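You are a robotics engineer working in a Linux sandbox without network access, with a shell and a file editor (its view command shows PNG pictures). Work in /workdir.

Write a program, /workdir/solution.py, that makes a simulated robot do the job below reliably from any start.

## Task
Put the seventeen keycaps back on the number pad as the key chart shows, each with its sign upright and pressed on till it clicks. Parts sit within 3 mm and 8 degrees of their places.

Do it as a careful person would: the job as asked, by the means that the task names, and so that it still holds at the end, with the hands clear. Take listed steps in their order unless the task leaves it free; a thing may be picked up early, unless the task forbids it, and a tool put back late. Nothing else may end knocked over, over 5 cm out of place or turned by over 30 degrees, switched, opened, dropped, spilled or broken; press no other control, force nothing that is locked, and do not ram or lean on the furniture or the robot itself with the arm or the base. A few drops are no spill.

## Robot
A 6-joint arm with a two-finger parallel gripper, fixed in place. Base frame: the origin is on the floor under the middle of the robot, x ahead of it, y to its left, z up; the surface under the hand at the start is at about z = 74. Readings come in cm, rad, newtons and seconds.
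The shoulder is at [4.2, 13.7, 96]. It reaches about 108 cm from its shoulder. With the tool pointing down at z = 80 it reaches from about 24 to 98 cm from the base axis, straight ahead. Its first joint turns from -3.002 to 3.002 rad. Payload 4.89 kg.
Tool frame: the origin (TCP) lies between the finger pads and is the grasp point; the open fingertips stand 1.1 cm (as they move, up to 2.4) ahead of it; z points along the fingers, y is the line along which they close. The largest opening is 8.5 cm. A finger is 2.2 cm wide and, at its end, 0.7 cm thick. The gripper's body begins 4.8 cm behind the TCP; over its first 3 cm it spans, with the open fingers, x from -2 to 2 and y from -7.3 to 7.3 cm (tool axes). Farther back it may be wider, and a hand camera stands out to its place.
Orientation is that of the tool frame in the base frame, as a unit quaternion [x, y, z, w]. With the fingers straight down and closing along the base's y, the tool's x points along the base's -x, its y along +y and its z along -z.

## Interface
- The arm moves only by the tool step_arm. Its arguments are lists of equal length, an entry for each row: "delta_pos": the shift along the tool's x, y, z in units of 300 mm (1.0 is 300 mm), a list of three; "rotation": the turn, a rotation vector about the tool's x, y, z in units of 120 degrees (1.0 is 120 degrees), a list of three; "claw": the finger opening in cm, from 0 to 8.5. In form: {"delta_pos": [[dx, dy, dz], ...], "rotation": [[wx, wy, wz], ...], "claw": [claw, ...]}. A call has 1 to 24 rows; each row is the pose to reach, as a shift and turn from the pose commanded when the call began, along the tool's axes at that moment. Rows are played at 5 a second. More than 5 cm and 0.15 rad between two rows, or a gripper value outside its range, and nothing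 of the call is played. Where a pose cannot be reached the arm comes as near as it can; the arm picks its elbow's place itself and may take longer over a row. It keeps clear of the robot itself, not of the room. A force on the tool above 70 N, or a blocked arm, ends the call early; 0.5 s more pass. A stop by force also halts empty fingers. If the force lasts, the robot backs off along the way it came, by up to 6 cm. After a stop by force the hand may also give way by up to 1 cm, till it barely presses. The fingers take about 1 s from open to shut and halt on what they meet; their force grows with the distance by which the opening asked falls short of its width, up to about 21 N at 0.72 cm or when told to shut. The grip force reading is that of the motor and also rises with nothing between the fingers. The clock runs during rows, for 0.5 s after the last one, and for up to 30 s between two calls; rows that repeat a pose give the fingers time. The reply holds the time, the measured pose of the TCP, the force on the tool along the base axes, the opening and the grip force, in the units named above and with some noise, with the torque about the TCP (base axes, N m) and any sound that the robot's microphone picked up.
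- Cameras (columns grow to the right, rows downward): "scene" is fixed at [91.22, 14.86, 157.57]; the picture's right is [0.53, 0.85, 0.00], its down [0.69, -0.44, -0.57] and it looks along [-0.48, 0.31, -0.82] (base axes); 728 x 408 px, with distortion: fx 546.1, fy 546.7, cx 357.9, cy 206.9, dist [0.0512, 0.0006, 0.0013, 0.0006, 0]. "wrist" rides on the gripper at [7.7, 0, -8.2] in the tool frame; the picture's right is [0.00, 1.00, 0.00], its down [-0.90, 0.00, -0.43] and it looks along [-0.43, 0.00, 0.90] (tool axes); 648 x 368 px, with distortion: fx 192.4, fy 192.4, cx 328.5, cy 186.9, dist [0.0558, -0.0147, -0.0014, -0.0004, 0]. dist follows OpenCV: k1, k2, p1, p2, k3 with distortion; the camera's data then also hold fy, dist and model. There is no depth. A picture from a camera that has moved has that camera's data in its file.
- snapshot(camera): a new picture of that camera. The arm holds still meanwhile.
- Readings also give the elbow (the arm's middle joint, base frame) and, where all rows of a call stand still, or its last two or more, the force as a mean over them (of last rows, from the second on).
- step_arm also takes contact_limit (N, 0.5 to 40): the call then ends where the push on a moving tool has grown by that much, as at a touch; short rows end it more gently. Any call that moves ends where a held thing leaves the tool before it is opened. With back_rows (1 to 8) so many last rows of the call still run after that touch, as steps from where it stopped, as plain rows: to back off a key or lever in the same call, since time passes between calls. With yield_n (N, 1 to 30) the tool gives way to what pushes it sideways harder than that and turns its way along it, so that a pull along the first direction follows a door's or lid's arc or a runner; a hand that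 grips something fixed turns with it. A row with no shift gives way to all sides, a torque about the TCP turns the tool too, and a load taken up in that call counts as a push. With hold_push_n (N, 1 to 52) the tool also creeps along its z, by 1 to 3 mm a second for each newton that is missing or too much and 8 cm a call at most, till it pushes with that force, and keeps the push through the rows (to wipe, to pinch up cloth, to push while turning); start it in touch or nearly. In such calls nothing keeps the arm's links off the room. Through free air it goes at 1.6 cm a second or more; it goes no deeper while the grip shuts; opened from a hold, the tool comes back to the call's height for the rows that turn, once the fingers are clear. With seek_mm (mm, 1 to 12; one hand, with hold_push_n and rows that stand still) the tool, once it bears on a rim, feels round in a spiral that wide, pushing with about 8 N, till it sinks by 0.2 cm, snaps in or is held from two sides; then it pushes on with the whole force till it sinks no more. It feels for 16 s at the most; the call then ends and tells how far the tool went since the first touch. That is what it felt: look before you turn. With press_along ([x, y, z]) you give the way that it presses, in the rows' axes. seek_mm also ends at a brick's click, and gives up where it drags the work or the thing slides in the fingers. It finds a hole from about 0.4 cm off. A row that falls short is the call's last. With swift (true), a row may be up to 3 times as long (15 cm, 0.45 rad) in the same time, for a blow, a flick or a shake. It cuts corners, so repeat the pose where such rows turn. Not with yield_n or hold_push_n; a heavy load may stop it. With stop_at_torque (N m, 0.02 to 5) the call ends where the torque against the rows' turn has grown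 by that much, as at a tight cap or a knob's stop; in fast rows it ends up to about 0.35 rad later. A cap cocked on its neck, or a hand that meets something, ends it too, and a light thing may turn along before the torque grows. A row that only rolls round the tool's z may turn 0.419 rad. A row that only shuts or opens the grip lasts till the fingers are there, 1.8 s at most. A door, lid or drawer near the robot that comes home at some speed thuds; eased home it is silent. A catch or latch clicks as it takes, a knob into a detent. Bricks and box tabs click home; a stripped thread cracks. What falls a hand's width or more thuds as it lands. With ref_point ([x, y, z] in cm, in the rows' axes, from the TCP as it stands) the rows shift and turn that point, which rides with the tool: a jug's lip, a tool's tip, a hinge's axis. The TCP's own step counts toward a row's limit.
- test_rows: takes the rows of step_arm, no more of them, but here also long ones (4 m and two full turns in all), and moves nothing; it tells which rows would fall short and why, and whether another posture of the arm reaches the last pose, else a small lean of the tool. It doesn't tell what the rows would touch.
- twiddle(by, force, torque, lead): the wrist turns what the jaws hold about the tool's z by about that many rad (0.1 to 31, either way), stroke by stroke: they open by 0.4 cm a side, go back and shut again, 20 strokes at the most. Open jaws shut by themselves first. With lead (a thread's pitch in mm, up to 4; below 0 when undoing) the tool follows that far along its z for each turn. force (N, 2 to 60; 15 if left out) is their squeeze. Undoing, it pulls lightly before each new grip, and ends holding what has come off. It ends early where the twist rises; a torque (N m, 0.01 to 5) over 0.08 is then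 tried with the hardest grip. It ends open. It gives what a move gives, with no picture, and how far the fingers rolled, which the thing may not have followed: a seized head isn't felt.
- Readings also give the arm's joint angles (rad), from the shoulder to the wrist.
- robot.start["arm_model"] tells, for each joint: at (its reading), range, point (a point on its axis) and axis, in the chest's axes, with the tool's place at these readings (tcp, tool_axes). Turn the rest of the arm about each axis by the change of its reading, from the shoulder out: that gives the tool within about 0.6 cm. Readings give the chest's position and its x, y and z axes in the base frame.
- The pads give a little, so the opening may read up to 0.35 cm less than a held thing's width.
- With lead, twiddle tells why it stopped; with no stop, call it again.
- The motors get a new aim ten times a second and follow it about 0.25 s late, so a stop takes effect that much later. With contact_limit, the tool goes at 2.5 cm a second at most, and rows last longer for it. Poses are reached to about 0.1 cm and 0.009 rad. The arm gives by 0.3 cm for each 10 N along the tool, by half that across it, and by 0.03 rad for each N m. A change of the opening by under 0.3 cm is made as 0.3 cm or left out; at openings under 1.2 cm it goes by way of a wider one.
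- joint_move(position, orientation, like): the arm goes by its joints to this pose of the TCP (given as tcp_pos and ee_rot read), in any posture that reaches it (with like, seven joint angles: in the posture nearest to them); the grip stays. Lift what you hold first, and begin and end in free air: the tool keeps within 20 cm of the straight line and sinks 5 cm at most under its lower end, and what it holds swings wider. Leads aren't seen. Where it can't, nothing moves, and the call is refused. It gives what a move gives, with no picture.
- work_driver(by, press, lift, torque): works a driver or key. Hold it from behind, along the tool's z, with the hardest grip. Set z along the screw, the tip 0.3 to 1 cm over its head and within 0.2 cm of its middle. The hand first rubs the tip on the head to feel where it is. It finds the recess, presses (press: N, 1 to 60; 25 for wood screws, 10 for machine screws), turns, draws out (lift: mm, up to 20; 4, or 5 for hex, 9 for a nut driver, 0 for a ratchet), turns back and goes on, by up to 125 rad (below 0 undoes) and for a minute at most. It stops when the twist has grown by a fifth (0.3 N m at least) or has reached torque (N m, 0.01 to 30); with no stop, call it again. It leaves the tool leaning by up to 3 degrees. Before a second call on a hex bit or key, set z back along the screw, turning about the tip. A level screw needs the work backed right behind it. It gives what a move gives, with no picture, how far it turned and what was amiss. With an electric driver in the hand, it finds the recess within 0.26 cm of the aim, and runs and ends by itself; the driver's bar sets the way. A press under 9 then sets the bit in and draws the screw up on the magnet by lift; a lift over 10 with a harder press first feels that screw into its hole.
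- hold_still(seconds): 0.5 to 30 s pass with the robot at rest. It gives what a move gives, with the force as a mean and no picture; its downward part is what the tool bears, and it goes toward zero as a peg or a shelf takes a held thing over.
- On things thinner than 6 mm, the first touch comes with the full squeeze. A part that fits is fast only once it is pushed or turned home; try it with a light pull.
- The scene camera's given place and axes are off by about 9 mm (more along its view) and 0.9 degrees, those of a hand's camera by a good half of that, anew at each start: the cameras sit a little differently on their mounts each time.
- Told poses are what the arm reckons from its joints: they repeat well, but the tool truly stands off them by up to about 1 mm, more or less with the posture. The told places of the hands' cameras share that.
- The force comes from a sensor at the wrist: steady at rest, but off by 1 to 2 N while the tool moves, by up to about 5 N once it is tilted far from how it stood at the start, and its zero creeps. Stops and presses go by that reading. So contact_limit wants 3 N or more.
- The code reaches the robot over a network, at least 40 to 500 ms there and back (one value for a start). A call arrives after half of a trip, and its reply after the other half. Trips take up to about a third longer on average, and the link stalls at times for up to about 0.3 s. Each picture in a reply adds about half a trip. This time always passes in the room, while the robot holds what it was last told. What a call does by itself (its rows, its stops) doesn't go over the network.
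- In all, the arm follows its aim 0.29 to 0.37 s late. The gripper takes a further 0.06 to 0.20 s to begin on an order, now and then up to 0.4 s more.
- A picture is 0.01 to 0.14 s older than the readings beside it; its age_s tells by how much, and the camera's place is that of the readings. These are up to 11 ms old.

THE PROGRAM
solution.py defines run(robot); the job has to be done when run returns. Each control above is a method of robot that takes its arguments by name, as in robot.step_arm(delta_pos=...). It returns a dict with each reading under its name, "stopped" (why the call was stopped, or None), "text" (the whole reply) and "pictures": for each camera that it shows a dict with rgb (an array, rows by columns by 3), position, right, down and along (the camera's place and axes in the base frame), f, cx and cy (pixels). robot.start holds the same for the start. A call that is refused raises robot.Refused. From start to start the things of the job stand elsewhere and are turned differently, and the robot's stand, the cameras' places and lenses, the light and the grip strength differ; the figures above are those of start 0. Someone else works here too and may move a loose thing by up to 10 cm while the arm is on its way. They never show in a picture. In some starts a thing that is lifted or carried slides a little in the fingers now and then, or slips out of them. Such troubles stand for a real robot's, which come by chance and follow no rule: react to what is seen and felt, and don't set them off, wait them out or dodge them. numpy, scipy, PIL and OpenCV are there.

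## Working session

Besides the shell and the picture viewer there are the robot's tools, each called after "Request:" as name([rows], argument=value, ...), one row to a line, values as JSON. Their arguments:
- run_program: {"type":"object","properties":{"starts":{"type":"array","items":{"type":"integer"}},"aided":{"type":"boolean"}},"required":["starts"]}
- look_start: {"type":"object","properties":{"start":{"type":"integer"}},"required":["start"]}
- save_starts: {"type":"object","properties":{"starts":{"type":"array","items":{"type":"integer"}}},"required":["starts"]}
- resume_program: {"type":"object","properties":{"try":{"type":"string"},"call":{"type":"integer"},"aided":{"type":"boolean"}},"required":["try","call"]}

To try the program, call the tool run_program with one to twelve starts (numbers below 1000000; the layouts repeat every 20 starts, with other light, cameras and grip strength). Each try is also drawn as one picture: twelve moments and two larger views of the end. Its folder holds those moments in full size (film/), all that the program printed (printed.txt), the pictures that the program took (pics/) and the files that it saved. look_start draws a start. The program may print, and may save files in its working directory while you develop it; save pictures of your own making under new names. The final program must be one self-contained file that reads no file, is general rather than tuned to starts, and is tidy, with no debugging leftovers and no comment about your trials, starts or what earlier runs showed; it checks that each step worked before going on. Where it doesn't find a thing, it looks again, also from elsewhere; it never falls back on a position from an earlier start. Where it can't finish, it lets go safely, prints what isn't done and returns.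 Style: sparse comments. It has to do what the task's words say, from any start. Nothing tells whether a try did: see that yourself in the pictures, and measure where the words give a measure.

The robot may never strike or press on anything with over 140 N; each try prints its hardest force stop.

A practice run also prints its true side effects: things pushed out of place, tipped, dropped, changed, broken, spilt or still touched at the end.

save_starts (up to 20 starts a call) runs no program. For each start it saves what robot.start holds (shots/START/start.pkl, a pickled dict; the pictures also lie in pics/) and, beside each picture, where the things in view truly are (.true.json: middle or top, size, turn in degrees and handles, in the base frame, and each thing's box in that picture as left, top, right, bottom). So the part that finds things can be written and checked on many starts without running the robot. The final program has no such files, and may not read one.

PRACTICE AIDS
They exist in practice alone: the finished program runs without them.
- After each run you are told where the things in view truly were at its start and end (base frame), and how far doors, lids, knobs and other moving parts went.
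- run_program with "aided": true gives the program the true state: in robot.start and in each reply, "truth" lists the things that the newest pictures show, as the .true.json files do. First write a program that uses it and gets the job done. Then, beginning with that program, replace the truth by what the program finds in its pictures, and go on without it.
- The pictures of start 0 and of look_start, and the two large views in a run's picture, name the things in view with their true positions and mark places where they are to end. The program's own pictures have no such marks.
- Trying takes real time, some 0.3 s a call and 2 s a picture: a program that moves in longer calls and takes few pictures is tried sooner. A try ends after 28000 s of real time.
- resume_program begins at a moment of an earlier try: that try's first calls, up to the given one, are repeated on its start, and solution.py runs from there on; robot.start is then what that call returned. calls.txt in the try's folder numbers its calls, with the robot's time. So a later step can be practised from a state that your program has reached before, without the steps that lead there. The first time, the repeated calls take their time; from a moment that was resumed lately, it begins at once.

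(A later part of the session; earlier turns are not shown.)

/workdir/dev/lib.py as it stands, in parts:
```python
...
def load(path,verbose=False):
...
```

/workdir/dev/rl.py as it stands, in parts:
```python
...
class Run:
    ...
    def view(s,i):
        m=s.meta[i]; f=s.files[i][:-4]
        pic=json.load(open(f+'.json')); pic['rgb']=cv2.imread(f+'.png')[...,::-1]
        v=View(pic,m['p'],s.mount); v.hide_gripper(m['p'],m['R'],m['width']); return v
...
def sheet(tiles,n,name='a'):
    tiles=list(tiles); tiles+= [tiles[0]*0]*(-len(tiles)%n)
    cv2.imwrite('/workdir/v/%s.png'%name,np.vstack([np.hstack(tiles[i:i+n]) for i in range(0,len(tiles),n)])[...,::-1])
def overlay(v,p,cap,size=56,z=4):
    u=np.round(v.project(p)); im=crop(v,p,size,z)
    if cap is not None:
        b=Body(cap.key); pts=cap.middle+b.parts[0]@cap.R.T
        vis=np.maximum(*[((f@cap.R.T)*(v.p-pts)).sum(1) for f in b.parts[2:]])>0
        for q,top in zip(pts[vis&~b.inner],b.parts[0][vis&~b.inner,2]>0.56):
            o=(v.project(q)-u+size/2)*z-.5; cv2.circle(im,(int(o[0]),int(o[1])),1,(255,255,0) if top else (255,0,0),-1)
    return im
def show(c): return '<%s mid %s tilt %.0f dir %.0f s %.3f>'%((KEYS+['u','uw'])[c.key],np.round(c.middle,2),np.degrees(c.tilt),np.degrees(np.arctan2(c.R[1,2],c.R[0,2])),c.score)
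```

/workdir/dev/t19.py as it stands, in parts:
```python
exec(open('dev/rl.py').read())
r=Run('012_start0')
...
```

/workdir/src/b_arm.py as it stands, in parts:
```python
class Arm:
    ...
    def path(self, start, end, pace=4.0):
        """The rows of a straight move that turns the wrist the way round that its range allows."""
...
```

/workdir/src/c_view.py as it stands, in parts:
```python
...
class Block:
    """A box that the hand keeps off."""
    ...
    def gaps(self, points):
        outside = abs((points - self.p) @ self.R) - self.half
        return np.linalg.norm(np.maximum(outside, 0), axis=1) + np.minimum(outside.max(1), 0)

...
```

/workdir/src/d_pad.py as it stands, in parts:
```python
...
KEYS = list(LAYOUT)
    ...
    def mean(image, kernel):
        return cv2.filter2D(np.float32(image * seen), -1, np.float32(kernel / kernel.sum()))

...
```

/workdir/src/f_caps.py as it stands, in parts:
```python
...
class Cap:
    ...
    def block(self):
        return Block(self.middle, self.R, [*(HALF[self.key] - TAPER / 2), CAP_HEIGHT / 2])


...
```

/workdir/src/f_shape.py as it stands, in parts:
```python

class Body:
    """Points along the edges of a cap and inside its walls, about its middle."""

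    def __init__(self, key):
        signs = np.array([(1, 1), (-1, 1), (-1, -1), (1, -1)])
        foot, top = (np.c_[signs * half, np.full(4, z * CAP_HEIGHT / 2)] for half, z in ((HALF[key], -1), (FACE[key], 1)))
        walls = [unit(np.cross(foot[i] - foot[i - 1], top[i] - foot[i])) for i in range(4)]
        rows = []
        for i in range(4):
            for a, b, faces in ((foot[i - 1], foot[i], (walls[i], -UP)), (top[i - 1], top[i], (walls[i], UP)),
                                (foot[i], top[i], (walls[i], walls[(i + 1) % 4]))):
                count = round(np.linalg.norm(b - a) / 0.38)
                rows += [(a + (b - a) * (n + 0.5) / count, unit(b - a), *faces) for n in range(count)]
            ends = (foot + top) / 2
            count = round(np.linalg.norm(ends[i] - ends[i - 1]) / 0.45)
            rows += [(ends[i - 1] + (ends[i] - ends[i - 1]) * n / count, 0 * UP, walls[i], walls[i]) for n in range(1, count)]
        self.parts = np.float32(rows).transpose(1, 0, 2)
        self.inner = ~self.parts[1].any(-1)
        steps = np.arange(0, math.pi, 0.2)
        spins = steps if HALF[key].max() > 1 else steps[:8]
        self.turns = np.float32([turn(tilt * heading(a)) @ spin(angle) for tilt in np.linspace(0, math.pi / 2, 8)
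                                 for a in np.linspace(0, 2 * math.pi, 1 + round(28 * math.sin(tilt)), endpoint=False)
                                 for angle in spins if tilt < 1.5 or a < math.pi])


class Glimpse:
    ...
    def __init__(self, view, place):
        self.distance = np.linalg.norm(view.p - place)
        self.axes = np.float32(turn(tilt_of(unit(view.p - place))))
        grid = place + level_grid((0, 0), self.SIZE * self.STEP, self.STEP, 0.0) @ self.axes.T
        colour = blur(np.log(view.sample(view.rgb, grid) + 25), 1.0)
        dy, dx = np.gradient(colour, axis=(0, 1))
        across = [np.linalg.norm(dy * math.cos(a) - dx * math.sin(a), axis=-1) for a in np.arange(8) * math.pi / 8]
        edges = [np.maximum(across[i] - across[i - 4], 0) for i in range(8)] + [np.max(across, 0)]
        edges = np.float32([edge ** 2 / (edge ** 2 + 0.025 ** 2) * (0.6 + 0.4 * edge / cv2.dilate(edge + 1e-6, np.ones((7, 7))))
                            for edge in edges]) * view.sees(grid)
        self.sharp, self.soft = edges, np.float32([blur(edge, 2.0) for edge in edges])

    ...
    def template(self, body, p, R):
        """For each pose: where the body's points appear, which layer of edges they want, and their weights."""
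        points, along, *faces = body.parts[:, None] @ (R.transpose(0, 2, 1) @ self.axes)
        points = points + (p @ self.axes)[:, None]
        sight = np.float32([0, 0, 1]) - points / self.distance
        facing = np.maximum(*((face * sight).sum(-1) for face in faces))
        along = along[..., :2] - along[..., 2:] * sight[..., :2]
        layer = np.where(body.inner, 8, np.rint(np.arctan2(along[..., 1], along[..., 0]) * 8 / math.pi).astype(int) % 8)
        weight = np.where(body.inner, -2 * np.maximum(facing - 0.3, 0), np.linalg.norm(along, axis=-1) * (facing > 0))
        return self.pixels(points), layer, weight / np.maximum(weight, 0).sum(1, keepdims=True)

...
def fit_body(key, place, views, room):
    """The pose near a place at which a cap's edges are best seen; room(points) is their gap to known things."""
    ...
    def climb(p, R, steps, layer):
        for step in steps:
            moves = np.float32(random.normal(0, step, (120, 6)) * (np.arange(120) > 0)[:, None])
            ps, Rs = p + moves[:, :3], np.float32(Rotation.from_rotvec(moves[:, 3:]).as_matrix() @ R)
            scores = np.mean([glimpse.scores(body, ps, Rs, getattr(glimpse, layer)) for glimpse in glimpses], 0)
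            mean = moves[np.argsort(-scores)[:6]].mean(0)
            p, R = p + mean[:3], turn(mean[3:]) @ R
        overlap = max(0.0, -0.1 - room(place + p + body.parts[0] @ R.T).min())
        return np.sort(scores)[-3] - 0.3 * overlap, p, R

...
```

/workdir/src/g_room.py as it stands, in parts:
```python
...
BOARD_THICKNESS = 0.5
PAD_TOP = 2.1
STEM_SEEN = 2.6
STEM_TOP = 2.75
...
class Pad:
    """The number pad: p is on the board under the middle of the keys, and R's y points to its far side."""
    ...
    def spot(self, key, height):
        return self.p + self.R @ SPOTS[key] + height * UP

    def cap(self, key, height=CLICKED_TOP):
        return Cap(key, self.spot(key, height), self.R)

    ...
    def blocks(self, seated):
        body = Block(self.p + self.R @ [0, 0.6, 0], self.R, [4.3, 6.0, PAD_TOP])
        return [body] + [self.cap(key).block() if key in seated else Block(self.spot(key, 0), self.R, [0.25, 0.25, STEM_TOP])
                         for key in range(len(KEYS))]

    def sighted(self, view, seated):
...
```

Request:
run_program(starts=[2,3,4,6,9,12,17,19], aided=true)

```text
start 2: the program ran to its end; ended at 2225 s after 1092 calls; force stops 0; side effects: none; picture: runs/013_start2/film.png
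truly, at the start (base frame, cm): lock keycap middle [49.7, 41.6, 75.1], turned 95.0 degrees; slash keycap middle [24.7, 40.3, 74.6], turned -23.0 degrees; star keycap middle [72.8, 53.8, 74.9], turned -112.0 degrees; minus keycap middle [55.6, 40.1, 74.8], turned -70.0 degrees; seven keycap middle [19.0, 45.5, 74.6], turned 11.0 degrees; eight keycap middle [29.1, 54.7, 75.1], turned -131.0 degrees; nine keycap middle [37.7, 53.4, 75.1], turned -84.0 degrees; four keycap middle [77.0, 49.9, 74.6], turned 76.0 degrees; five keycap middle [58.2, 44.5, 75.1], turned -132.0 degrees; six keycap middle [65.3, 40.7, 74.9], turned -162.0 degrees; one keycap middle [73.4, 63.8, 74.6], turned -68.0 degrees; two keycap middle [40.8, 50.0, 75.1], turned 2.0 degrees; three keycap middle [45.7, 40.6, 74.9], turned 94.0 degrees; plus keycap middle [59.6, 64.1, 75.1], turned -175.0 degrees; enter keycap middle [63.8, 63.0, 75.1], turned -91.0 degrees; zero keycap middle [29.6, 62.2, 75.1], turned -157.0 degrees
truly, at the end (base frame, cm): lock keycap middle [47.2, 54.6, 77.2], turned 0.0 degrees; slash keycap middle [49.1, 54.6, 77.2], turned 0.0 degrees; star keycap middle [51.0, 54.6, 77.2], turned 0.0 degrees; minus keycap middle [52.9, 54.6, 77.2], turned 0.0 degrees; seven keycap middle [47.2, 52.7, 77.2], turned 0.0 degrees; eight keycap middle [49.1, 52.7, 77.2], turned 1.0 degrees; nine keycap middle [51.0, 52.7, 77.2], turned 0.0 degrees; four keycap middle [47.2, 50.8, 77.2], turned 0.0 degrees; five keycap middle [49.1, 50.8, 77.2], turned 1.0 degrees; six keycap middle [51.0, 50.8, 77.2], turned -1.0 degrees; one keycap middle [47.2, 48.9, 77.2], turned 0.0 degrees; two keycap middle [49.1, 48.9, 77.2], turned 0.0 degrees; three keycap middle [51.0, 48.9, 77.2],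 turned 1.0 degrees; plus keycap middle [52.9, 51.8, 77.2], turned 0.0 degrees; enter keycap middle [52.9, 47.9, 77.2], turned -1.0 degrees; zero keycap middle [48.1, 47.0, 77.2], turned 0.0 degrees
All seventeen keycaps are on the pad and pressed home.
dev: t 2225 real 2427 calls 1092 pics 228 {'put_on': 50, 'pick': 49, 'set_down': 16, 'search_near': 13, 'circle': 13, 'follow_pad': 0, 'survey': 1} drops 13 slips 0

start 3: the program ran to its end; ended at 2606 s after 1109 calls; force stops 0; side effects: none; picture: runs/013_start3/film.png
truly, at the start (base frame, cm): lock keycap middle [42.9, 50.4, 74.8], turned -88.0 degrees; slash keycap middle [29.7, 42.8, 74.6], turned -40.0 degrees; star keycap middle [74.4, 55.7, 74.6], turned 180.0 degrees; minus keycap middle [59.2, 60.0, 75.1], turned -6.0 degrees; seven keycap middle [30.0, 56.2, 75.1], turned 61.0 degrees; eight keycap middle [42.0, 69.2, 75.1], turned 137.0 degrees; nine keycap middle [62.3, 68.6, 75.1], turned -176.0 degrees; four keycap middle [75.1, 44.5, 74.6], turned -113.0 degrees; five keycap middle [35.8, 54.8, 75.1], turned -2.0 degrees; six keycap middle [56.1, 50.9, 75.0], turned 161.0 degrees; one keycap middle [61.5, 50.5, 74.9], turned 134.0 degrees; two keycap middle [38.0, 50.7, 74.9], turned 151.0 degrees; three keycap middle [34.4, 59.4, 75.1], turned 142.0 degrees; plus keycap middle [43.2, 74.3, 75.1], turned 103.0 degrees; enter keycap middle [66.0, 64.1, 75.1], turned -129.0 degrees; zero keycap middle [64.5, 74.0, 75.1], turned -86.0 degrees
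truly, at the end (base frame, cm): star keycap middle [59.2, 62.6, 75.1], turned -38.0 degrees; eight keycap middle [49.2, 62.7, 77.2], turned 1.0 degrees; four keycap middle [75.1, 44.5, 74.6], turned -113.0 degrees; five keycap middle [49.2, 60.8, 77.2], turned 0.0 degrees; six keycap middle [51.1, 60.9, 77.2], turned 1.0 degrees; one keycap middle [47.3, 58.9, 77.2], turned 1.0 degrees; two keycap middle [49.2, 58.9, 77.2], turned 1.0 degrees; three keycap middle [51.1, 59.0, 77.2], turned -1.0 degrees; plus keycap middle [53.0, 61.8, 77.2], turned 1.0 degrees; enter keycap middle [59.0, 57.8, 75.1], turned 7.0 degrees; zero keycap middle [48.3, 57.0, 77.2], turned 1.0 degrees; dot keycap middle [51.2, 57.1, 77.2], turned 1.0 degrees; number pad middle [50.1, 61.4, 75.9], turned 1.0 degrees; teal kit board middle [50.0, 63.3, 74.2], turned 0.0 degrees
Stopped: dev time limit
Not on the pad: *, 4, Enter
dev: t 2605 real 2721 calls 1109 pics 251 {'put_on': 47, 'pick': 44, 'set_down': 17, 'search_near': 12, 'circle': 18, 'follow_pad': 3, 'survey': 1} drops 12 slips 0

start 4: the program ran to its end; ended at 2049 s after 955 calls; force stops 0; side effects: none; picture: runs/013_start4/film.png
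truly, at the start (base frame, cm): lock keycap middle [23.0, 54.0, 75.1], turned -21.0 degrees; slash keycap middle [12.5, 49.2, 74.6], turned 60.0 degrees; star keycap middle [61.7, 54.7, 75.1], turned -94.0 degrees; minus keycap middle [49.2, 55.0, 75.1], turned -6.0 degrees; seven keycap middle [11.3, 54.3, 74.6], turned -111.0 degrees; eight keycap middle [31.6, 55.9, 75.1], turned 2.0 degrees; nine keycap middle [52.8, 68.9, 75.1], turned 20.0 degrees; four keycap middle [66.7, 42.8, 74.6], turned -6.0 degrees; five keycap middle [31.2, 50.4, 75.1], turned 71.0 degrees; six keycap middle [54.6, 47.8, 75.1], turned 8.0 degrees; one keycap middle [56.8, 54.7, 75.1], turned -166.0 degrees; two keycap middle [37.1, 46.4, 75.1], turned 131.0 degrees; three keycap middle [31.1, 44.9, 74.6], turned -146.0 degrees; plus keycap middle [22.0, 59.6, 75.1], turned 147.0 degrees; enter keycap middle [59.1, 67.9, 75.1], turned 99.0 degrees; zero keycap middle [42.7, 69.3, 75.1], turned -49.0 degrees
truly, at the end (base frame, cm): lock keycap middle [37.2, 59.6, 77.2], turned 0.0 degrees; slash keycap middle [39.1, 59.6, 77.2], turned 0.0 degrees; star keycap middle [41.0, 59.6, 77.2], turned -1.0 degrees; minus keycap middle [42.9, 59.6, 77.2], turned 0.0 degrees; seven keycap middle [37.2, 57.7, 77.2], turned 0.0 degrees; eight keycap middle [39.1, 57.7, 77.2], turned 0.0 degrees; nine keycap middle [41.0, 57.7, 77.2], turned -1.0 degrees; four keycap middle [37.2, 55.8, 77.2], turned 0.0 degrees; five keycap middle [39.1, 55.8, 77.2], turned 0.0 degrees; six keycap middle [41.0, 55.8, 77.2], turned 0.0 degrees; one keycap middle [37.2, 53.9, 77.2], turned 0.0 degrees; two keycap middle [39.1, 53.9, 77.2], turned 0.0 degrees; three keycap middle [41.0, 53.9, 77.2], turned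 1.0 degrees; plus keycap middle [42.9, 56.8, 77.2], turned 0.0 degrees; enter keycap middle [42.9, 52.9, 77.2], turned -1.0 degrees; zero keycap middle [38.1, 52.0, 77.2], turned -1.0 degrees
All seventeen keycaps are on the pad and pressed home.
dev: t 2049 real 2173 calls 955 pics 208 {'put_on': 38, 'pick': 36, 'set_down': 9, 'search_near': 10, 'circle': 15, 'follow_pad': 0, 'survey': 1} drops 10 slips 0

start 6: the program ran to its end; ended at 2608 s after 1160 calls; force stops 0; side effects: none; picture: runs/013_start6/film.png
truly, at the start (base frame, cm): lock keycap middle [62.4, -56.7, 75.1], turned -131.0 degrees; slash keycap middle [64.6, -46.4, 74.6], turned -85.0 degrees; star keycap middle [21.1, -51.9, 74.6], turned -148.0 degrees; minus keycap middle [28.2, -54.8, 74.6], turned 161.0 degrees; seven keycap middle [68.2, -50.4, 74.6], turned -4.0 degrees; eight keycap middle [63.8, -66.2, 75.1], turned -42.0 degrees; nine keycap middle [23.4, -74.2, 75.1], turned 147.0 degrees; four keycap middle [24.9, -61.3, 75.1], turned 84.0 degrees; five keycap middle [58.1, -61.3, 75.1], turned -76.0 degrees; six keycap middle [42.4, -57.6, 75.1], turned -149.0 degrees; one keycap middle [37.3, -62.1, 75.1], turned -93.0 degrees; two keycap middle [46.7, -56.9, 75.1], turned 154.0 degrees; three keycap middle [52.8, -57.0, 75.1], turned -143.0 degrees; plus keycap middle [58.3, -79.5, 75.1], turned -52.0 degrees; enter keycap middle [37.1, -75.9, 75.1], turned 85.0 degrees; zero keycap middle [33.7, -71.2, 75.1], turned -98.0 degrees
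truly, at the end (base frame, cm): lock keycap middle [47.9, -69.6, 77.2], turned 180.0 degrees; slash keycap middle [54.4, -68.7, 75.3], turned 144.0 degrees; star keycap middle [44.1, -69.6, 77.2], turned -180.0 degrees; minus keycap middle [42.1, -69.6, 77.2], turned 180.0 degrees; seven keycap middle [51.1, -62.7, 75.3], turned -4.0 degrees; eight keycap middle [46.0, -67.7, 77.2], turned -180.0 degrees; nine keycap middle [44.1, -67.7, 77.2], turned -180.0 degrees; four keycap middle [47.9, -65.8, 77.2], turned 178.0 degrees; five keycap middle [46.0, -65.8, 77.2], turned -180.0 degrees; six keycap middle [44.1, -65.8, 77.2], turned -180.0 degrees; one keycap middle [47.9, -63.9, 77.2], turned -179.0 degrees; two keycap middle [53.6, -61.3, 75.3], turned -29.0 degrees; three keycap middle [53.7, -66.5, 75.1], turned 115.0 degrees; plus keycap middle [42.1, -66.8, 77.2], turned 180.0 degrees; enter keycap middle [42.2, -63.0, 77.2], turned 180.0 degrees; zero keycap middle [46.9, -62.0, 77.2], turned 180.0 degrees
Stopped: dev time limit
Not on the pad: /, 7, 2, 3
dev: t 2607 real 2630 calls 1160 pics 267 {'put_on': 47, 'pick': 44, 'set_down': 13, 'search_near': 15, 'circle': 26, 'follow_pad': 0, 'survey': 1} drops 14 slips 0

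start 9: the program ran to its end; ended at 2545 s after 1142 calls; force stops 0; side effects: none; picture: runs/013_start9/film.png
truly, at the start (base frame, cm): lock keycap middle [5.1, 59.9, 74.6], turned -97.0 degrees; slash keycap middle [-3.2, 60.2, 74.6], turned -28.0 degrees; star keycap middle [48.7, 67.1, 74.6], turned -86.0 degrees; minus keycap middle [27.5, 63.7, 75.1], turned -89.0 degrees; seven keycap middle [-8.4, 70.6, 74.6], turned 103.0 degrees; eight keycap middle [14.0, 81.7, 75.1], turned -75.0 degrees; nine keycap middle [3.5, 76.2, 75.1], turned 67.0 degrees; four keycap middle [48.3, 71.8, 74.6], turned 76.0 degrees; five keycap middle [5.8, 64.8, 75.1], turned -2.0 degrees; six keycap middle [35.2, 59.9, 74.6], turned 79.0 degrees; one keycap middle [10.6, 66.0, 75.1], turned 56.0 degrees; two keycap middle [19.0, 60.9, 75.0], turned -67.0 degrees; three keycap middle [10.8, 61.4, 75.1], turned -132.0 degrees; plus keycap middle [29.6, 85.6, 75.0], turned 69.0 degrees; enter keycap middle [41.7, 82.9, 75.1], turned 71.0 degrees; zero keycap middle [23.8, 82.3, 75.1], turned 134.0 degrees
truly, at the end (base frame, cm): lock keycap middle [17.2, 74.6, 77.2], turned 0.0 degrees; slash keycap middle [19.1, 74.6, 77.2], turned -2.0 degrees; star keycap middle [21.0, 74.6, 77.2], turned -1.0 degrees; minus keycap middle [22.9, 74.6, 77.2], turned 0.0 degrees; seven keycap middle [17.2, 72.7, 77.2], turned 0.0 degrees; eight keycap middle [19.1, 72.7, 77.2], turned -1.0 degrees; nine keycap middle [21.0, 72.7, 77.2], turned 0.0 degrees; four keycap middle [17.2, 70.8, 77.2], turned 2.0 degrees; five keycap middle [19.1, 70.8, 77.2], turned 0.0 degrees; six keycap middle [21.0, 70.8, 77.2], turned 0.0 degrees; one keycap middle [17.2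, 68.9, 77.2], turned 0.0 degrees; two keycap middle [19.1, 68.9, 77.2], turned -1.0 degrees; three keycap middle [21.0, 68.9, 77.2], turned 1.0 degrees; plus keycap middle [22.9, 71.8, 77.2], turned -1.0 degrees; enter keycap middle [22.9, 68.0, 77.2], turned -1.0 degrees; zero keycap middle [18.1, 67.0, 77.2], turned 0.0 degrees
All seventeen keycaps are on the pad and pressed home.
dev: t 2544 real 2489 calls 1142 pics 242 {'put_on': 49, 'pick': 47, 'set_down': 12, 'search_near': 13, 'circle': 15, 'follow_pad': 0, 'survey': 1} drops 13 slips 0

start 12: the program ran to its end; ended at 2358 s after 1094 calls; force stops 0; side effects: none; picture: runs/013_start12/film.png
truly, at the start (base frame, cm): lock keycap middle [2.9, 65.8, 74.9], turned -101.0 degrees; slash keycap middle [-8.4, 68.7, 74.6], turned 118.0 degrees; star keycap middle [45.1, 71.6, 74.6], turned 26.0 degrees; minus keycap middle [32.4, 75.2, 75.1], turned 104.0 degrees; seven keycap middle [-6.7, 58.4, 74.6], turned 113.0 degrees; eight keycap middle [-5.6, 82.0, 75.1], turned 147.0 degrees; nine keycap middle [19.1, 85.9, 75.1], turned -39.0 degrees; four keycap middle [42.3, 75.8, 74.6], turned -160.0 degrees; five keycap middle [23.4, 71.0, 75.1], turned -78.0 degrees; six keycap middle [37.9, 81.4, 74.8], turned -174.0 degrees; one keycap middle [18.7, 65.1, 74.8], turned 34.0 degrees; two keycap middle [2.7, 75.1, 75.1], turned -116.0 degrees; three keycap middle [27.7, 73.1, 75.1], turned -92.0 degrees; plus keycap middle [-2.5, 89.4, 75.1], turned 81.0 degrees; enter keycap middle [29.8, 88.9, 75.1], turned -148.0 degrees; zero keycap middle [4.3, 85.8, 75.1], turned -136.0 degrees
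truly, at the end (base frame, cm): lock keycap middle [12.2, 79.6, 77.2], turned -1.0 degrees; slash keycap middle [14.1, 79.6, 77.2], turned 0.0 degrees; star keycap middle [16.0, 79.6, 77.2], turned 0.0 degrees; minus keycap middle [17.9, 79.6, 77.2], turned 1.0 degrees; seven keycap middle [12.2, 77.7, 77.2], turned 0.0 degrees; eight keycap middle [14.1, 77.7, 77.2], turned 0.0 degrees; nine keycap middle [16.0, 77.7, 77.2], turned 0.0 degrees; four keycap middle [12.2, 75.8, 77.2], turned 0.0 degrees; five keycap middle [14.1, 75.8, 77.2], turned 0.0 degrees; six keycap middle [16.0, 75.8, 77.2], turned 1.0 degrees; one keycap middle [12.2, 73.9, 77.2], turned 0.0 degrees; two keycap middle [14.1, 73.9, 77.2], turned 0.0 degrees; three keycap middle [16.0, 73.9, 77.2], turned 0.0 degrees; plus keycap middle [17.9, 76.8, 77.2], turned 0.0 degrees; enter keycap middle [17.9, 73.0, 77.2], turned 1.0 degrees; zero keycap middle [13.1, 72.0, 77.2], turned 0.0 degrees
All seventeen keycaps are on the pad and pressed home.
dev: t 2358 real 2484 calls 1094 pics 228 {'put_on': 44, 'pick': 42, 'set_down': 13, 'search_near': 12, 'circle': 16, 'follow_pad': 0, 'survey': 1} drops 12 slips 0

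start 17: the program ran to its end; ended at 2618 s after 1243 calls; force stops 0; side effects: none; picture: runs/013_start17/film.png
truly, at the start (base frame, cm): lock keycap middle [42.2, 45.9, 75.0], turned 29.0 degrees; slash keycap middle [35.2, 36.8, 74.6], turned 62.0 degrees; star keycap middle [75.0, 52.4, 75.1], turned 176.0 degrees; minus keycap middle [68.2, 48.2, 75.1], turned -134.0 degrees; seven keycap middle [25.7, 46.0, 74.6], turned 164.0 degrees; eight keycap middle [68.8, 70.6, 74.9], turned 0.0 degrees; nine keycap middle [75.7, 70.7, 75.0], turned -125.0 degrees; four keycap middle [80.9, 52.3, 74.6], turned 94.0 degrees; five keycap middle [47.5, 53.8, 75.1], turned -83.0 degrees; six keycap middle [56.6, 46.4, 75.1], turned 33.0 degrees; one keycap middle [63.1, 45.0, 74.6], turned 158.0 degrees; two keycap middle [49.3, 45.0, 74.6], turned -42.0 degrees; three keycap middle [40.3, 55.2, 75.1], turned -111.0 degrees; plus keycap middle [70.7, 58.1, 75.1], turned 91.0 degrees; enter keycap middle [69.9, 65.9, 75.1], turned -75.0 degrees; zero keycap middle [52.1, 65.8, 75.1], turned -84.0 degrees
truly, at the end (base frame, cm): lock keycap middle [48.9, 58.1, 75.3], turned -145.0 degrees; slash keycap middle [35.2, 36.8, 74.6], turned 62.0 degrees; star keycap middle [55.1, 56.7, 77.3], turned 178.0 degrees; minus keycap middle [58.1, 59.7, 77.2], turned 1.0 degrees; seven keycap middle [25.7, 46.0, 74.6], turned 164.0 degrees; eight keycap middle [64.0, 52.8, 75.1], turned 90.0 degrees; nine keycap middle [75.7, 70.8, 74.9], turned -124.0 degrees; four keycap middle [80.9, 52.3, 74.6], turned 94.0 degrees; five keycap middle [62.9, 59.2, 75.3], turned 12.0 degrees; six keycap middle [46.4, 53.8, 75.1], turned -6.0 degrees; one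 keycap middle [52.4, 54.0, 77.2], turned 1.0 degrees; two keycap middle [54.3, 54.0, 77.2], turned 0.0 degrees; three keycap middle [56.2, 54.0, 77.2], turned 0.0 degrees; plus keycap middle [58.1, 56.9, 77.2], turned 1.0 degrees; enter keycap middle [62.0, 60.9, 75.1], turned -75.0 degrees; zero keycap middle [53.4, 52.1, 77.2], turned 0.0 degrees
Stopped: dev time limit
Not on the pad: Num Lock, /, *, 7, 8, 9, 4, 5, 6, Enter
dev: t 2618 real 3022 calls 1243 pics 317 {'put_on': 53, 'pick': 48, 'set_down': 23, 'search_near': 14, 'circle': 35, 'follow_pad': 1, 'survey': 1} drops 10 slips 1

start 19: the program ran to its end; ended at 2607 s after 1098 calls; force stops 0; side effects: none; picture: runs/013_start19/film.png
truly, at the start (base frame, cm): lock keycap middle [37.5, 40.4, 74.8], turned 170.0 degrees; slash keycap middle [24.4, 37.2, 74.6], turned -13.0 degrees; star keycap middle [66.6, 40.8, 74.9], turned -146.0 degrees; minus keycap middle [31.0, 48.2, 75.1], turned -161.0 degrees; seven keycap middle [17.5, 38.5, 74.6], turned 87.0 degrees; eight keycap middle [56.5, 63.5, 75.1], turned -39.0 degrees; nine keycap middle [25.6, 53.1, 75.1], turned 100.0 degrees; four keycap middle [73.1, 53.5, 74.6], turned -102.0 degrees; five keycap middle [46.2, 40.2, 74.6], turned 2.0 degrees; six keycap middle [35.8, 48.3, 75.1], turned 160.0 degrees; one keycap middle [54.2, 44.8, 75.1], turned 2.0 degrees; two keycap middle [27.4, 43.8, 75.1], turned 168.0 degrees; three keycap middle [52.5, 39.8, 74.6], turned -81.0 degrees; plus keycap middle [36.0, 61.3, 75.1], turned 36.0 degrees; enter keycap middle [57.6, 57.2, 75.1], turned -42.0 degrees; zero keycap middle [61.4, 63.1, 75.1], turned -35.0 degrees
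truly, at the end (base frame, cm): lock keycap middle [42.2, 54.6, 77.2], turned 0.0 degrees; slash keycap middle [35.1, 49.0, 75.1], turned -2.0 degrees; star keycap middle [45.2, 54.5, 77.2], turned -7.0 degrees; minus keycap middle [47.8, 56.9, 76.6], turned 83.0 degrees; seven keycap middle [17.5, 38.5, 74.6], turned 87.0 degrees; eight keycap middle [44.1, 52.7, 77.2], turned 0.0 degrees; nine keycap middle [46.0, 52.7, 77.2], turned 0.0 degrees; four keycap middle [73.1, 53.5, 74.6], turned -102.0 degrees; five keycap middle [37.9, 44.5, 75.1], turned -83.0 degrees; six keycap middle [44.9, 56.7, 76.8], turned -18.0 degrees; one keycap middle [34.2, 55.9, 75.1], turned -41.0 degrees; two keycap middle [34.0, 51.1, 75.1], turned 52.0 degrees; three keycap middle [46.0, 48.9, 77.2], turned 0.0 degrees; plus keycap middle [47.9, 51.8, 77.2], turned -2.0 degrees; enter keycap middle [47.9, 47.9, 77.2], turned 2.0 degrees; zero keycap middle [43.1, 47.0, 77.2], turned 0.0 degrees
Stopped: dev time limit
Not on the pad: /, *, -, 7, 4, 5, 6, 1, 2
dev: t 2607 real 2659 calls 1098 pics 293 {'put_on': 50, 'pick': 48, 'set_down': 12, 'search_near': 14, 'circle': 32, 'follow_pad': 0, 'survey': 1} drops 13 slips 0
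```

```bash
cd /workdir && cat > dev/circ.py <<'E'
import re,glob,pickle,sys,numpy as np
def circles(run):
    L=open(run+'/trace.txt').read().split('\n'); meta=pickle.load(open(run+'/views.pkl','rb')); out=[]
    for i,l in enumerate(L):
        if l.strip().startswith('circle ') :
            place=np.array(re.search(r'\[([^\]]*)\]',l)[1].split(),float); ind=len(l)-len(l.lstrip()); ids=[]; fits=[]; j=i+1
            while j<len(L) and len(L[j])-len(L[j].lstrip())>ind:
                m=re.match(r' *v(\d+)',L[j])
                if m: ids.append(int(m[1]))
                m=re.match(r' *fit_body-> \[<(.*?) \[([^\]]*)\] tilt (\S+) yaw (\S+) s (\S+)/',L[j])
                if m: fits.append((float(m[5]),m[1],np.array(m[2].split(),float),float(m[3])))
                j+=1
            if not ids or not fits: continue
            truth={t['name']:t for k in ids for t in meta[k]['truth'] if 'keycap' in t['name']}
            names='lock slash star minus seven eight nine plus four five six one two three enter zero dot'.split()
            loose=[t for t in truth.values() if names.index(t['name'].split()[0]) not in meta[ids[0]]['seated']]
            t=min(loose,key=lambda t:np.linalg.norm(np.array(t['centre'])-place),default=None)
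            out.append(dict(run=run,line=i,place=place,ids=ids,fits=fits,truth=t,ctx='unread' if ind>2 else 'lead',pad=meta[ids[0]]['pad'],seated=meta[ids[0]]['seated']))
    return out
if __name__=='__main__':
    good=[]
    for run in sorted(glob.glob('runs/%s_*'%sys.argv[1])):
        for c in circles(run):
            s,k,p,tilt=max(c['fits'],key=lambda f:f[0]); t=c['truth']
            d=np.linalg.norm(np.array(t['centre'])-c['place']) if t else 99; e=np.linalg.norm(np.array(t['centre'])-p) if t else 99
            wide=t and t['name'].split()[0] in('plus','enter','zero')
            ok=abs(e-0.575)<0.2 and abs(tilt-t.get('tilt',0))<14 and wide==(k in('+','Enter','0'))
            if ok and s>0.54: good.append(s); continue
            if d>3 and s<0.45: good.append(-s); continue
            print(run[9:],c['line'],c['ctx'],len(c['ids']),'fit',k,s,p,tilt,'| d %.1f e %.1f'%(d,e),t and (t['name'][:5],t['centre'],t.get('tilt')),'OK' if ok else '')
    g=np.array(good); print('good',(g>0).sum(),np.percentile(g[g>0],[0,10,50,90]),'dud',(g<0).sum())
E
python3 dev/circ.py 013
```

```text
start12 480 unread 4 fit Num Lock 0.54 [14.11 75.78 77.34] 153.0 | d 5.6 e 7.3 ('lock ', [7.3, 77.4, 75.1], 180) 
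start12 981 unread 4 fit / 0.56 [15.67 75.32 78.61] 23.0 | d 0.8 e 0.4 ('four ', [15.5, 75.3, 78.3], 0) 
start17 93 unread 4 fit 5 0.59 [55.26 54.92 78.13] 36.0 | d 0.8 e 1.1 ('five ', [54.9, 54.7, 77.1], 180) 
start17 101 lead 4 fit 5 0.59 [55.14 54.97 77.09] 152.0 | d 0.6 e 0.4 ('five ', [54.9, 54.7, 77.1], 180) 
start17 747 unread 4 fit + 0.33 [77.84 51.97 75.83] 70.0 | d 2.2 e 3.3 ('four ', [80.9, 52.3, 74.6], 0) 
start17 826 lead 4 fit + 0.73 [63.33 58.29 75.36] 93.0 | d 0.5 e 0.9 ('five ', [64.2, 58.1, 75.3], 95) 
start17 1020 lead 4 fit Num Lock 0.37 [69.19 71.04 76.27] 24.0 | d 1.0 e 1.5 ('eight', [68.8, 70.7, 74.9], 28) 
start17 1099 unread 4 fit * 0.54 [55.76 54.19 78.59] 31.0 | d 4.7 e 2.9 ('star ', [55.0, 56.6, 77.2], 131) 
start17 1116 lead 4 fit * 0.53 [54.35 54.06 77.47] 166.0 | d 2.9 e 2.6 ('star ', [55.0, 56.6, 77.2], 131) 
start17 1135 unread 4 fit * 0.56 [55.22 56.57 77.15] 151.0 | d 0.9 e 0.2 ('star ', [55.0, 56.6, 77.2], 131) 
start17 1143 lead 4 fit * 0.56 [55.26 56.55 77.04] 155.0 | d 0.6 e 0.3 ('star ', [55.0, 56.6, 77.2], 131) 
start17 1164 lead 4 fit * 0.54 [55.65 56.99 78.16] 34.0 | d 0.6 e 1.2 ('star ', [55.0, 56.6, 77.2], 130) 
start17 1177 unread 4 fit * 0.53 [55.64 56.96 78.17] 33.0 | d 0.8 e 1.2 ('star ', [55.0, 56.6, 77.2], 130) 
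start17 1235 unread 4 fit * 0.44 [75.34 70.63 76.41] 18.0 | d 2.0 e 1.6 ('nine ', [75.7, 70.8, 74.9], 19) 
start19 165 lead 4 fit 5 0.58 [44.49 42.7  75.92] 28.0 | d 0.1 e 0.9 ('five ', [44.7, 42.6, 75.1], 180) 
start19 187 lead 4 fit 5 0.59 [44.48 42.71 75.9 ] 29.0 | d 0.3 e 0.8 ('five ', [44.7, 42.6, 75.1], 180) 
start19 269 unread 4 fit 1 0.58 [44.99 48.01 76.5 ] 175.0 | d 0.6 e 0.6 ('one k', [44.9, 48.0, 77.1], 57) 
start19 277 lead 4 fit 1 0.55 [45.03 47.93 76.54] 171.0 | d 0.1 e 0.6 ('one k', [44.9, 48.0, 77.1], 57) 
start19 295 lead 4 fit 1 0.58 [44.85 47.67 76.78] 160.0 | d 0.2 e 0.5 ('one k', [44.8, 48.0, 77.1], 58) 
start19 638 unread 4 fit - 0.58 [45.88 56.21 77.64] 123.0 | d 1.0 e 1.3 ('six k', [44.9, 56.6, 76.8], 95) 
start19 646 lead 4 fit - 0.58 [45.89 56.15 77.63] 124.0 | d 1.3 e 1.4 ('six k', [44.9, 56.6, 76.8], 95) 
start19 666 lead 4 fit - 0.6 [45.91 56.19 77.66] 124.0 | d 1.3 e 1.4 ('six k', [44.9, 56.6, 76.8], 95) 
start19 686 lead 4 fit - 0.59 [45.88 56.12 77.63] 122.0 | d 1.3 e 1.4 ('six k', [44.9, 56.6, 76.8], 95) 
start19 703 lead 4 fit - 0.58 [45.92 56.18 77.67] 123.0 | d 1.3 e 1.4 ('six k', [44.9, 56.6, 76.8], 95) 
start19 1103 unread 4 fit * 0.72 [50.8  45.94 75.23] 93.0 | d 10.6 e 10.4 ('star ', [45.2, 54.5, 77.2], 54) 
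start19 1117 lead 4 fit * 0.74 [50.78 45.97 75.2 ] 94.0 | d 10.7 e 10.4 ('star ', [45.2, 54.5, 77.2], 54) 
start3 1134 unread 4 fit * 0.52 [50.42 63.65 79.4 ] 15.0 | d 1.2 e 2.8 ('star ', [53.0, 63.5, 78.3], 0) 
start3 1194 unread 4 fit * 0.52 [50.7  63.42 77.89] 162.0 | d 1.2 e 2.3 ('star ', [53.0, 63.5, 78.3], 0) 
start4 283 unread 4 fit . 0.81 [41.87 48.37 74.5 ] 180.0 | d 11.3 e 11.3 ('three', [31.1, 44.9, 74.6], 0) 
start4 291 lead 4 fit . 0.82 [41.89 48.35 74.5 ] 179.0 | d 11.3 e 11.3 ('three', [31.1, 44.9, 74.6], 0) 
start4 312 lead 4 fit . 0.75 [48.29 52.38 75.3 ] 95.0 | d 7.9 e 7.8 ('six k', [54.6, 47.8, 75.1], 0) 
start4 761 unread 4 fit * 0.52 [42.53 52.94 78.88] 64.0 | d 12.0 e 11.9 ('star ', [50.5, 61.0, 75.3], 95) 
start6 267 lead 4 fit 3 0.55 [ 44.74 -64.83  78.01] 35.0 | d 0.2 e 1.0 ('three', [45.3, -65.1, 77.2], 131) 
start6 285 lead 4 fit 3 0.56 [ 45.47 -65.03  76.87] 143.0 | d 0.4 e 0.4 ('three', [45.3, -65.0, 77.2], 132) 
start9 117 unread 4 fit . 0.75 [27.5  65.99 75.28] 96.0 | d 2.9 e 2.3 ('minus', [27.5, 63.7, 75.1], 0) 
start9 125 lead 4 fit . 0.78 [27.49 65.99 75.29] 96.0 | d 2.8 e 2.3 ('minus', [27.5, 63.7, 75.1], 0) 
start9 388 unread 4 fit 3 0.52 [19.02 67.14 77.72] 179.0 | d 1.2 e 0.6 ('three', [19.1, 67.2, 78.3], 0) 
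start9 394 unread 4 fit 3 0.47 [40.69 83.47 76.19] 20.0 | d 2.2 e 1.6 ('enter', [41.7, 82.9, 75.1], 0) 
good 110 [0.55 0.65 0.74 0.8 ] dud 21
```

```bash
cd /workdir && cat > dev/t20.py <<'E'
exec(open('dev/rl.py').read())
sys.path.insert(0,'dev'); from circ import circles
def setup(c):
    r=Run(c['run'][5:]); pad=Pad(*c['pad']); blocks=pad.blocks(c['seated'])
    return [r.view(i) for i in c['ids']], lambda x:np.min([b.gaps(x) for b in blocks]+[x[:,2]-pad.p[2]+0.5],0)
if __name__=='__main__':
  tiles=[]
  for a in sys.argv[1:]:
    s,l=a.split(':'); c=[c for c in circles('runs/'+s.replace('/','_start')) if c['line']==int(l)][0]
    vs,room=setup(c); f=fit_body(1,c['place'],vs,room); print(a,[show(x) for x in f[:1]],c['truth']['centre'],c['truth'].get('tilt'))
    tiles+=[overlay(v,np.array(c['truth']['centre']),f[0],54,3) for v in vs]
  sheet(tiles,8)
E
python3 dev/t20.py 013/17:93 013/17:1135 013/19:165 013/19:269 013/19:638 013/3:1134 013/6:267 013/9:388 013/12:981 013/17:826
```

```text
013/17:93 ['</ mid [55.02 54.67 77.67] tilt 36 dir 45 s 0.587>'] [54.9, 54.7, 77.1] 180
013/17:1135 ['</ mid [55.36 56.81 77.63] tilt 152 dir -124 s 0.556>'] [55.0, 56.6, 77.2] 131
013/19:165 ['</ mid [44.77 42.71 75.41] tilt 29 dir 180 s 0.583>'] [44.7, 42.6, 75.1] 180
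013/19:269 ['</ mid [44.98 48.05 77.06] tilt 176 dir -77 s 0.588>'] [44.9, 48.0, 77.1] 57
013/19:638 ['</ mid [45.42 56.31 77.95] tilt 123 dir -13 s 0.579>'] [44.9, 56.6, 76.8] 95
013/3:1134 ['</ mid [50.53 63.56 78.85] tilt 15 dir 143 s 0.525>'] [53.0, 63.5, 78.3] 0
013/6:267 ['</ mid [ 45.07 -64.89  77.54] tilt 35 dir 170 s 0.551>'] [45.3, -65.1, 77.2] 131
013/9:388 ['</ mid [19.1  67.14 78.33] tilt 3 dir 60 s 0.509>'] [19.1, 67.2, 78.3] 0
013/12:981 ['</ mid [15.73 75.53 78.08] tilt 24 dir -106 s 0.563>'] [15.5, 75.3, 78.3] 0
013/17:826 ['</ mid [64.36 58.13 75.43] tilt 92 dir 40 s 0.727>'] [64.2, 58.1, 75.3] 95
```

View /workdir/v/a.png

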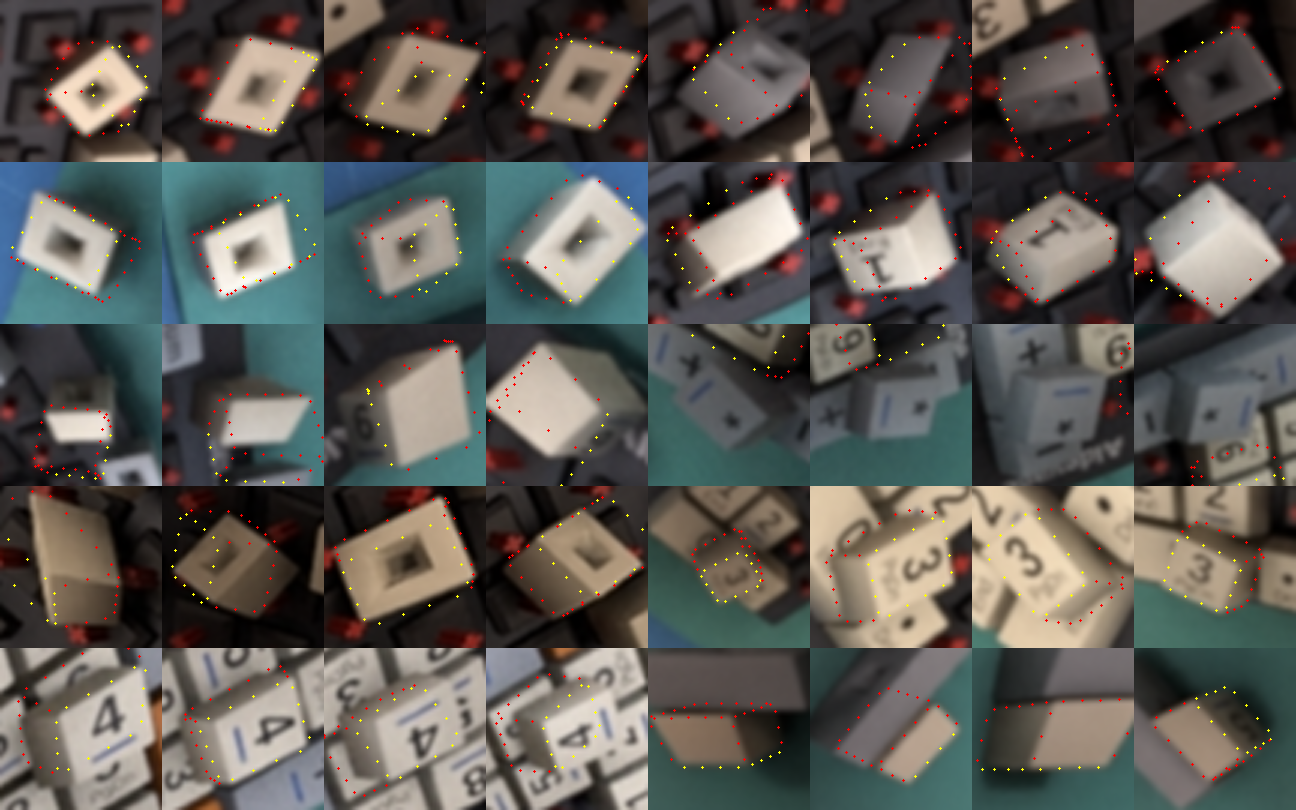

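```bash
cd /workdir && cat > dev/t21.py <<'E'
import os; os.environ['OMP_NUM_THREADS']=os.environ['OPENBLAS_NUM_THREADS']='1'
exec(open('dev/t20.py').read().split("if __name__")[0])
cv2.setNumThreads(1)
from multiprocessing import Pool
HARD='17:93 17:1135 17:1164 19:165 19:187 19:269 19:295 19:638 19:666 3:1134 6:267 6:285 9:388 12:981 17:826 17:1020 17:1235 12:480 17:1099 4:761'.split()
cs=[c for run in sorted(glob.glob('runs/013_*')) for c in circles(run)]
for c in cs: c['id']='%s:%d'%(c['run'].split('start')[1],c['line'])
if sys.argv[1]=='hard': cs=[c for c in cs if c['id'] in HARD]
for a in sys.argv[2:]: exec(a)
def one(c):
    vs,room=setup(c); t=c['truth']; t0=time.time()
    d=np.linalg.norm(np.array(t['centre'])-c['place']) if t else 99
    key=7 if d<2.3 and t['name'].split()[0] in('plus','enter','zero') else 1
    f=fit_body(key,c['place'],vs,room)[0]
    e=np.linalg.norm(np.array(t['centre'])-f.middle) if t else 99; te=abs(np.degrees(f.tilt)-t.get('tilt',0)) if t else 0
    return c['id'],d,e,te,f.score,time.time()-t0
with Pool(2) as P: R=P.map(one,cs,1)
ok=[r for r in R if r[2]<0.25 and r[3]<12]; dud=[r for r in R if r[1]>2.3 and r not in ok]; bad=[r for r in R if r not in ok and r not in dud]
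print('ok',len(ok),' '.join('%s=%.2f'%(r[0],r[4]) for r in sorted(ok,key=lambda r:r[4])[:14]))
print('bad',' '.join('%s=%.2f(e%.1f t%.0f)'%(r[0],r[4],r[2],r[3]) for r in bad))
print('dud',' '.join('%s=%.2f'%(r[0],r[4]) for r in sorted(dud,key=lambda r:-r[4])[:14]),'time %.1f'%np.mean([r[5] for r in R]))
E
python3 dev/t21.py hard
python3 - <<'E'
f='/workdir/src/f_shape.py'; s=open(f).read()
s=s.replace('''for tilt in np.linspace(0, math.pi / 2, 8)
''','''for tilt in np.linspace(0, math.pi, 14)
''').replace('''for angle in spins if tilt < 1.5 or a < math.pi])''','''for angle in spins])''')
open(f,'w').write(s)
E
python3 dev/t21.py hard
```

```text
ok 4 9:388=0.51 6:285=0.55 17:1020=0.63 17:826=0.73
bad 12:981=0.56(e0.4 t24) 17:93=0.59(e0.6 t144) 17:1135=0.56(e0.6 t21) 17:1164=0.54(e0.7 t97) 17:1235=0.64(e0.3 t5) 19:165=0.58(e0.3 t151) 19:187=0.59(e0.3 t154) 19:269=0.59(e0.1 t119) 19:295=0.58(e0.3 t102) 19:638=0.58(e1.3 t28) 19:666=0.60(e1.3 t29) 3:1134=0.53(e2.5 t15) 6:267=0.55(e0.5 t96)
dud 17:1099=0.54 12:480=0.54 4:761=0.52 time 2.8
ok 9 3:1134=0.55 12:981=0.62 17:1020=0.63 6:285=0.68 6:267=0.71 19:187=0.72 17:826=0.73 19:165=0.73 17:93=0.78
bad 17:1135=0.54(e0.3 t39) 17:1164=0.55(e0.3 t41) 17:1235=0.61(e0.3 t8) 19:269=0.60(e0.1 t114) 19:295=0.58(e0.1 t114) 19:638=0.57(e1.3 t22) 19:666=0.60(e1.3 t29) 9:388=0.53(e0.1 t176)
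dud 12:480=0.55 17:1099=0.54 4:761=0.52 time 3.6
```

```bash
cd /workdir && python3 - <<'E'
def sub(f,a,b):
    s=open(f).read(); assert s.count(a)>=1,(f,a); open(f,'w').write(s.replace(a,b,1))
f='src/g_room.py'
sub(f,'PAD_TOP = 2.1\n','PLATE_TOP = 1.45\nSWITCH_TOP = 2.05\n')
sub(f,'''        body = Block(self.p + self.R @ [0, 0.6, 0], self.R, [4.3, 6.0, PAD_TOP])
        return [body] + [self.cap(key).block() if key in seated else Block(self.spot(key, 0), self.R, [0.25, 0.25, STEM_TOP])
                         for key in range(len(KEYS))]
''','''        bare = [Block(self.spot(key, 0), self.R, half) for key in range(len(KEYS)) if key not in seated
                for half in ((0.6, 0.6, SWITCH_TOP), (0.22, 0.22, STEM_TOP))]
        return [Block(self.p + self.R @ [0, 0.6, 0], self.R, (4.3, 6.0, PLATE_TOP))] + bare + [self.cap(key).block() for key in seated]
''')
f='src/f_shape.py'
sub(f,'0.025 ** 2) * (0.6 + 0.4 * edge / cv2.dilate(edge + 1e-6, np.ones((7, 7))))','SAT ** 2) * (1 - NW + NW * edge / cv2.dilate(edge + 1e-6, np.ones((WIN, WIN))))')
sub(f,'-2 * np.maximum(facing','-INW * np.maximum(facing')
sub(f,'class Body:','SAT, NW, WIN, INW = 0.025, 0.4, 7, 2\nclass Body:')
E
grep -n PAD_TOP src/*; for o in "SAT=0.025" "SAT=0.045" "NW=0.7;WIN=15" "INW=4"; do echo $o; python3 dev/t21.py hard "$o"; done
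```

```text
SAT=0.025
ok 12 3:1134=0.55 12:981=0.62 17:1020=0.63 19:187=0.72 17:1164=0.72 17:826=0.73 19:638=0.73 19:165=0.73 19:666=0.74 17:93=0.78 6:285=0.82 6:267=0.83
bad 17:1135=0.76(e0.3 t1) 17:1235=0.61(e0.3 t8) 19:269=0.65(e0.1 t62) 19:295=0.66(e0.1 t61) 9:388=0.53(e0.1 t176)
dud 12:480=0.55 17:1099=0.54 4:761=0.52 time 3.5
SAT=0.045
ok 13 9:388=0.45 17:1020=0.56 12:981=0.57 19:295=0.64 19:187=0.65 19:165=0.66 17:826=0.68 19:638=0.69 19:666=0.69 17:1164=0.70 17:93=0.76 6:285=0.81 6:267=0.82
bad 17:1135=0.75(e0.3 t1) 17:1235=0.50(e0.3 t8) 19:269=0.62(e0.1 t62) 3:1134=0.49(e2.4 t162)
dud 17:1099=0.51 4:761=0.49 12:480=0.49 time 3.4
NW=0.7;WIN=15
ok 15 9:388=0.44 3:1134=0.45 12:981=0.49 19:269=0.53 17:1020=0.54 19:295=0.55 19:187=0.59 19:165=0.60 19:638=0.62 19:666=0.63 17:1164=0.63 17:826=0.64 17:93=0.67 6:285=0.74
bad 17:1135=0.67(e0.3 t1) 17:1235=0.50(e0.3 t7)
dud 17:1099=0.44 4:761=0.44 12:480=0.42 time 3.3
INW=4
ok 10 3:1134=0.51 17:1164=0.64 17:826=0.70 19:638=0.71 19:666=0.71 19:187=0.71 19:165=0.73 17:93=0.75 6:285=0.76 6:267=0.77
bad 12:981=0.59(e0.2 t171) 17:1020=0.51(e0.2 t141) 17:1135=0.70(e0.3 t1) 17:1235=0.57(e0.2 t157) 19:269=0.61(e0.1 t63) 19:295=0.63(e0.1 t62) 9:388=0.51(e0.1 t178)
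dud 17:1099=0.51 12:480=0.49 4:761=0.47 time 3.7
```

```bash
cd /workdir && python3 - <<'E'
def sub(f,a,b):
    s=open(f).read(); assert s.count(a)>=1,(f,a); open(f,'w').write(s.replace(a,b,1))
f='src/f_shape.py'
sub(f,'SAT, NW, WIN, INW = 0.025, 0.4, 7, 2','SAT, NW, WIN, INW = 0.025, 0.7, 15, 2')
sub(f,'- 0.3 * overlap','- 0.5 * overlap')
E
python3 dev/t21.py all
```

```text
ok 133 9:388=0.44 3:1134=0.45 3:1187=0.46 9:456=0.48 12:981=0.49 9:1156=0.50 19:269=0.53 17:1020=0.54 12:1055=0.54 12:988=0.54 19:560=0.54 12:1070=0.55 19:228=0.55 19:295=0.55
bad 17:1135=0.67(e0.3 t1) 17:1235=0.50(e0.3 t7) 3:1194=0.43(e2.4 t163)
dud 4:283=0.70 4:291=0.70 9:125=0.69 9:117=0.67 4:312=0.65 19:1117=0.65 19:1103=0.63 4:860=0.53 4:761=0.44 17:1099=0.43 17:1116=0.42 12:480=0.41 19:1046=0.35 17:808=0.35 time 4.0
```

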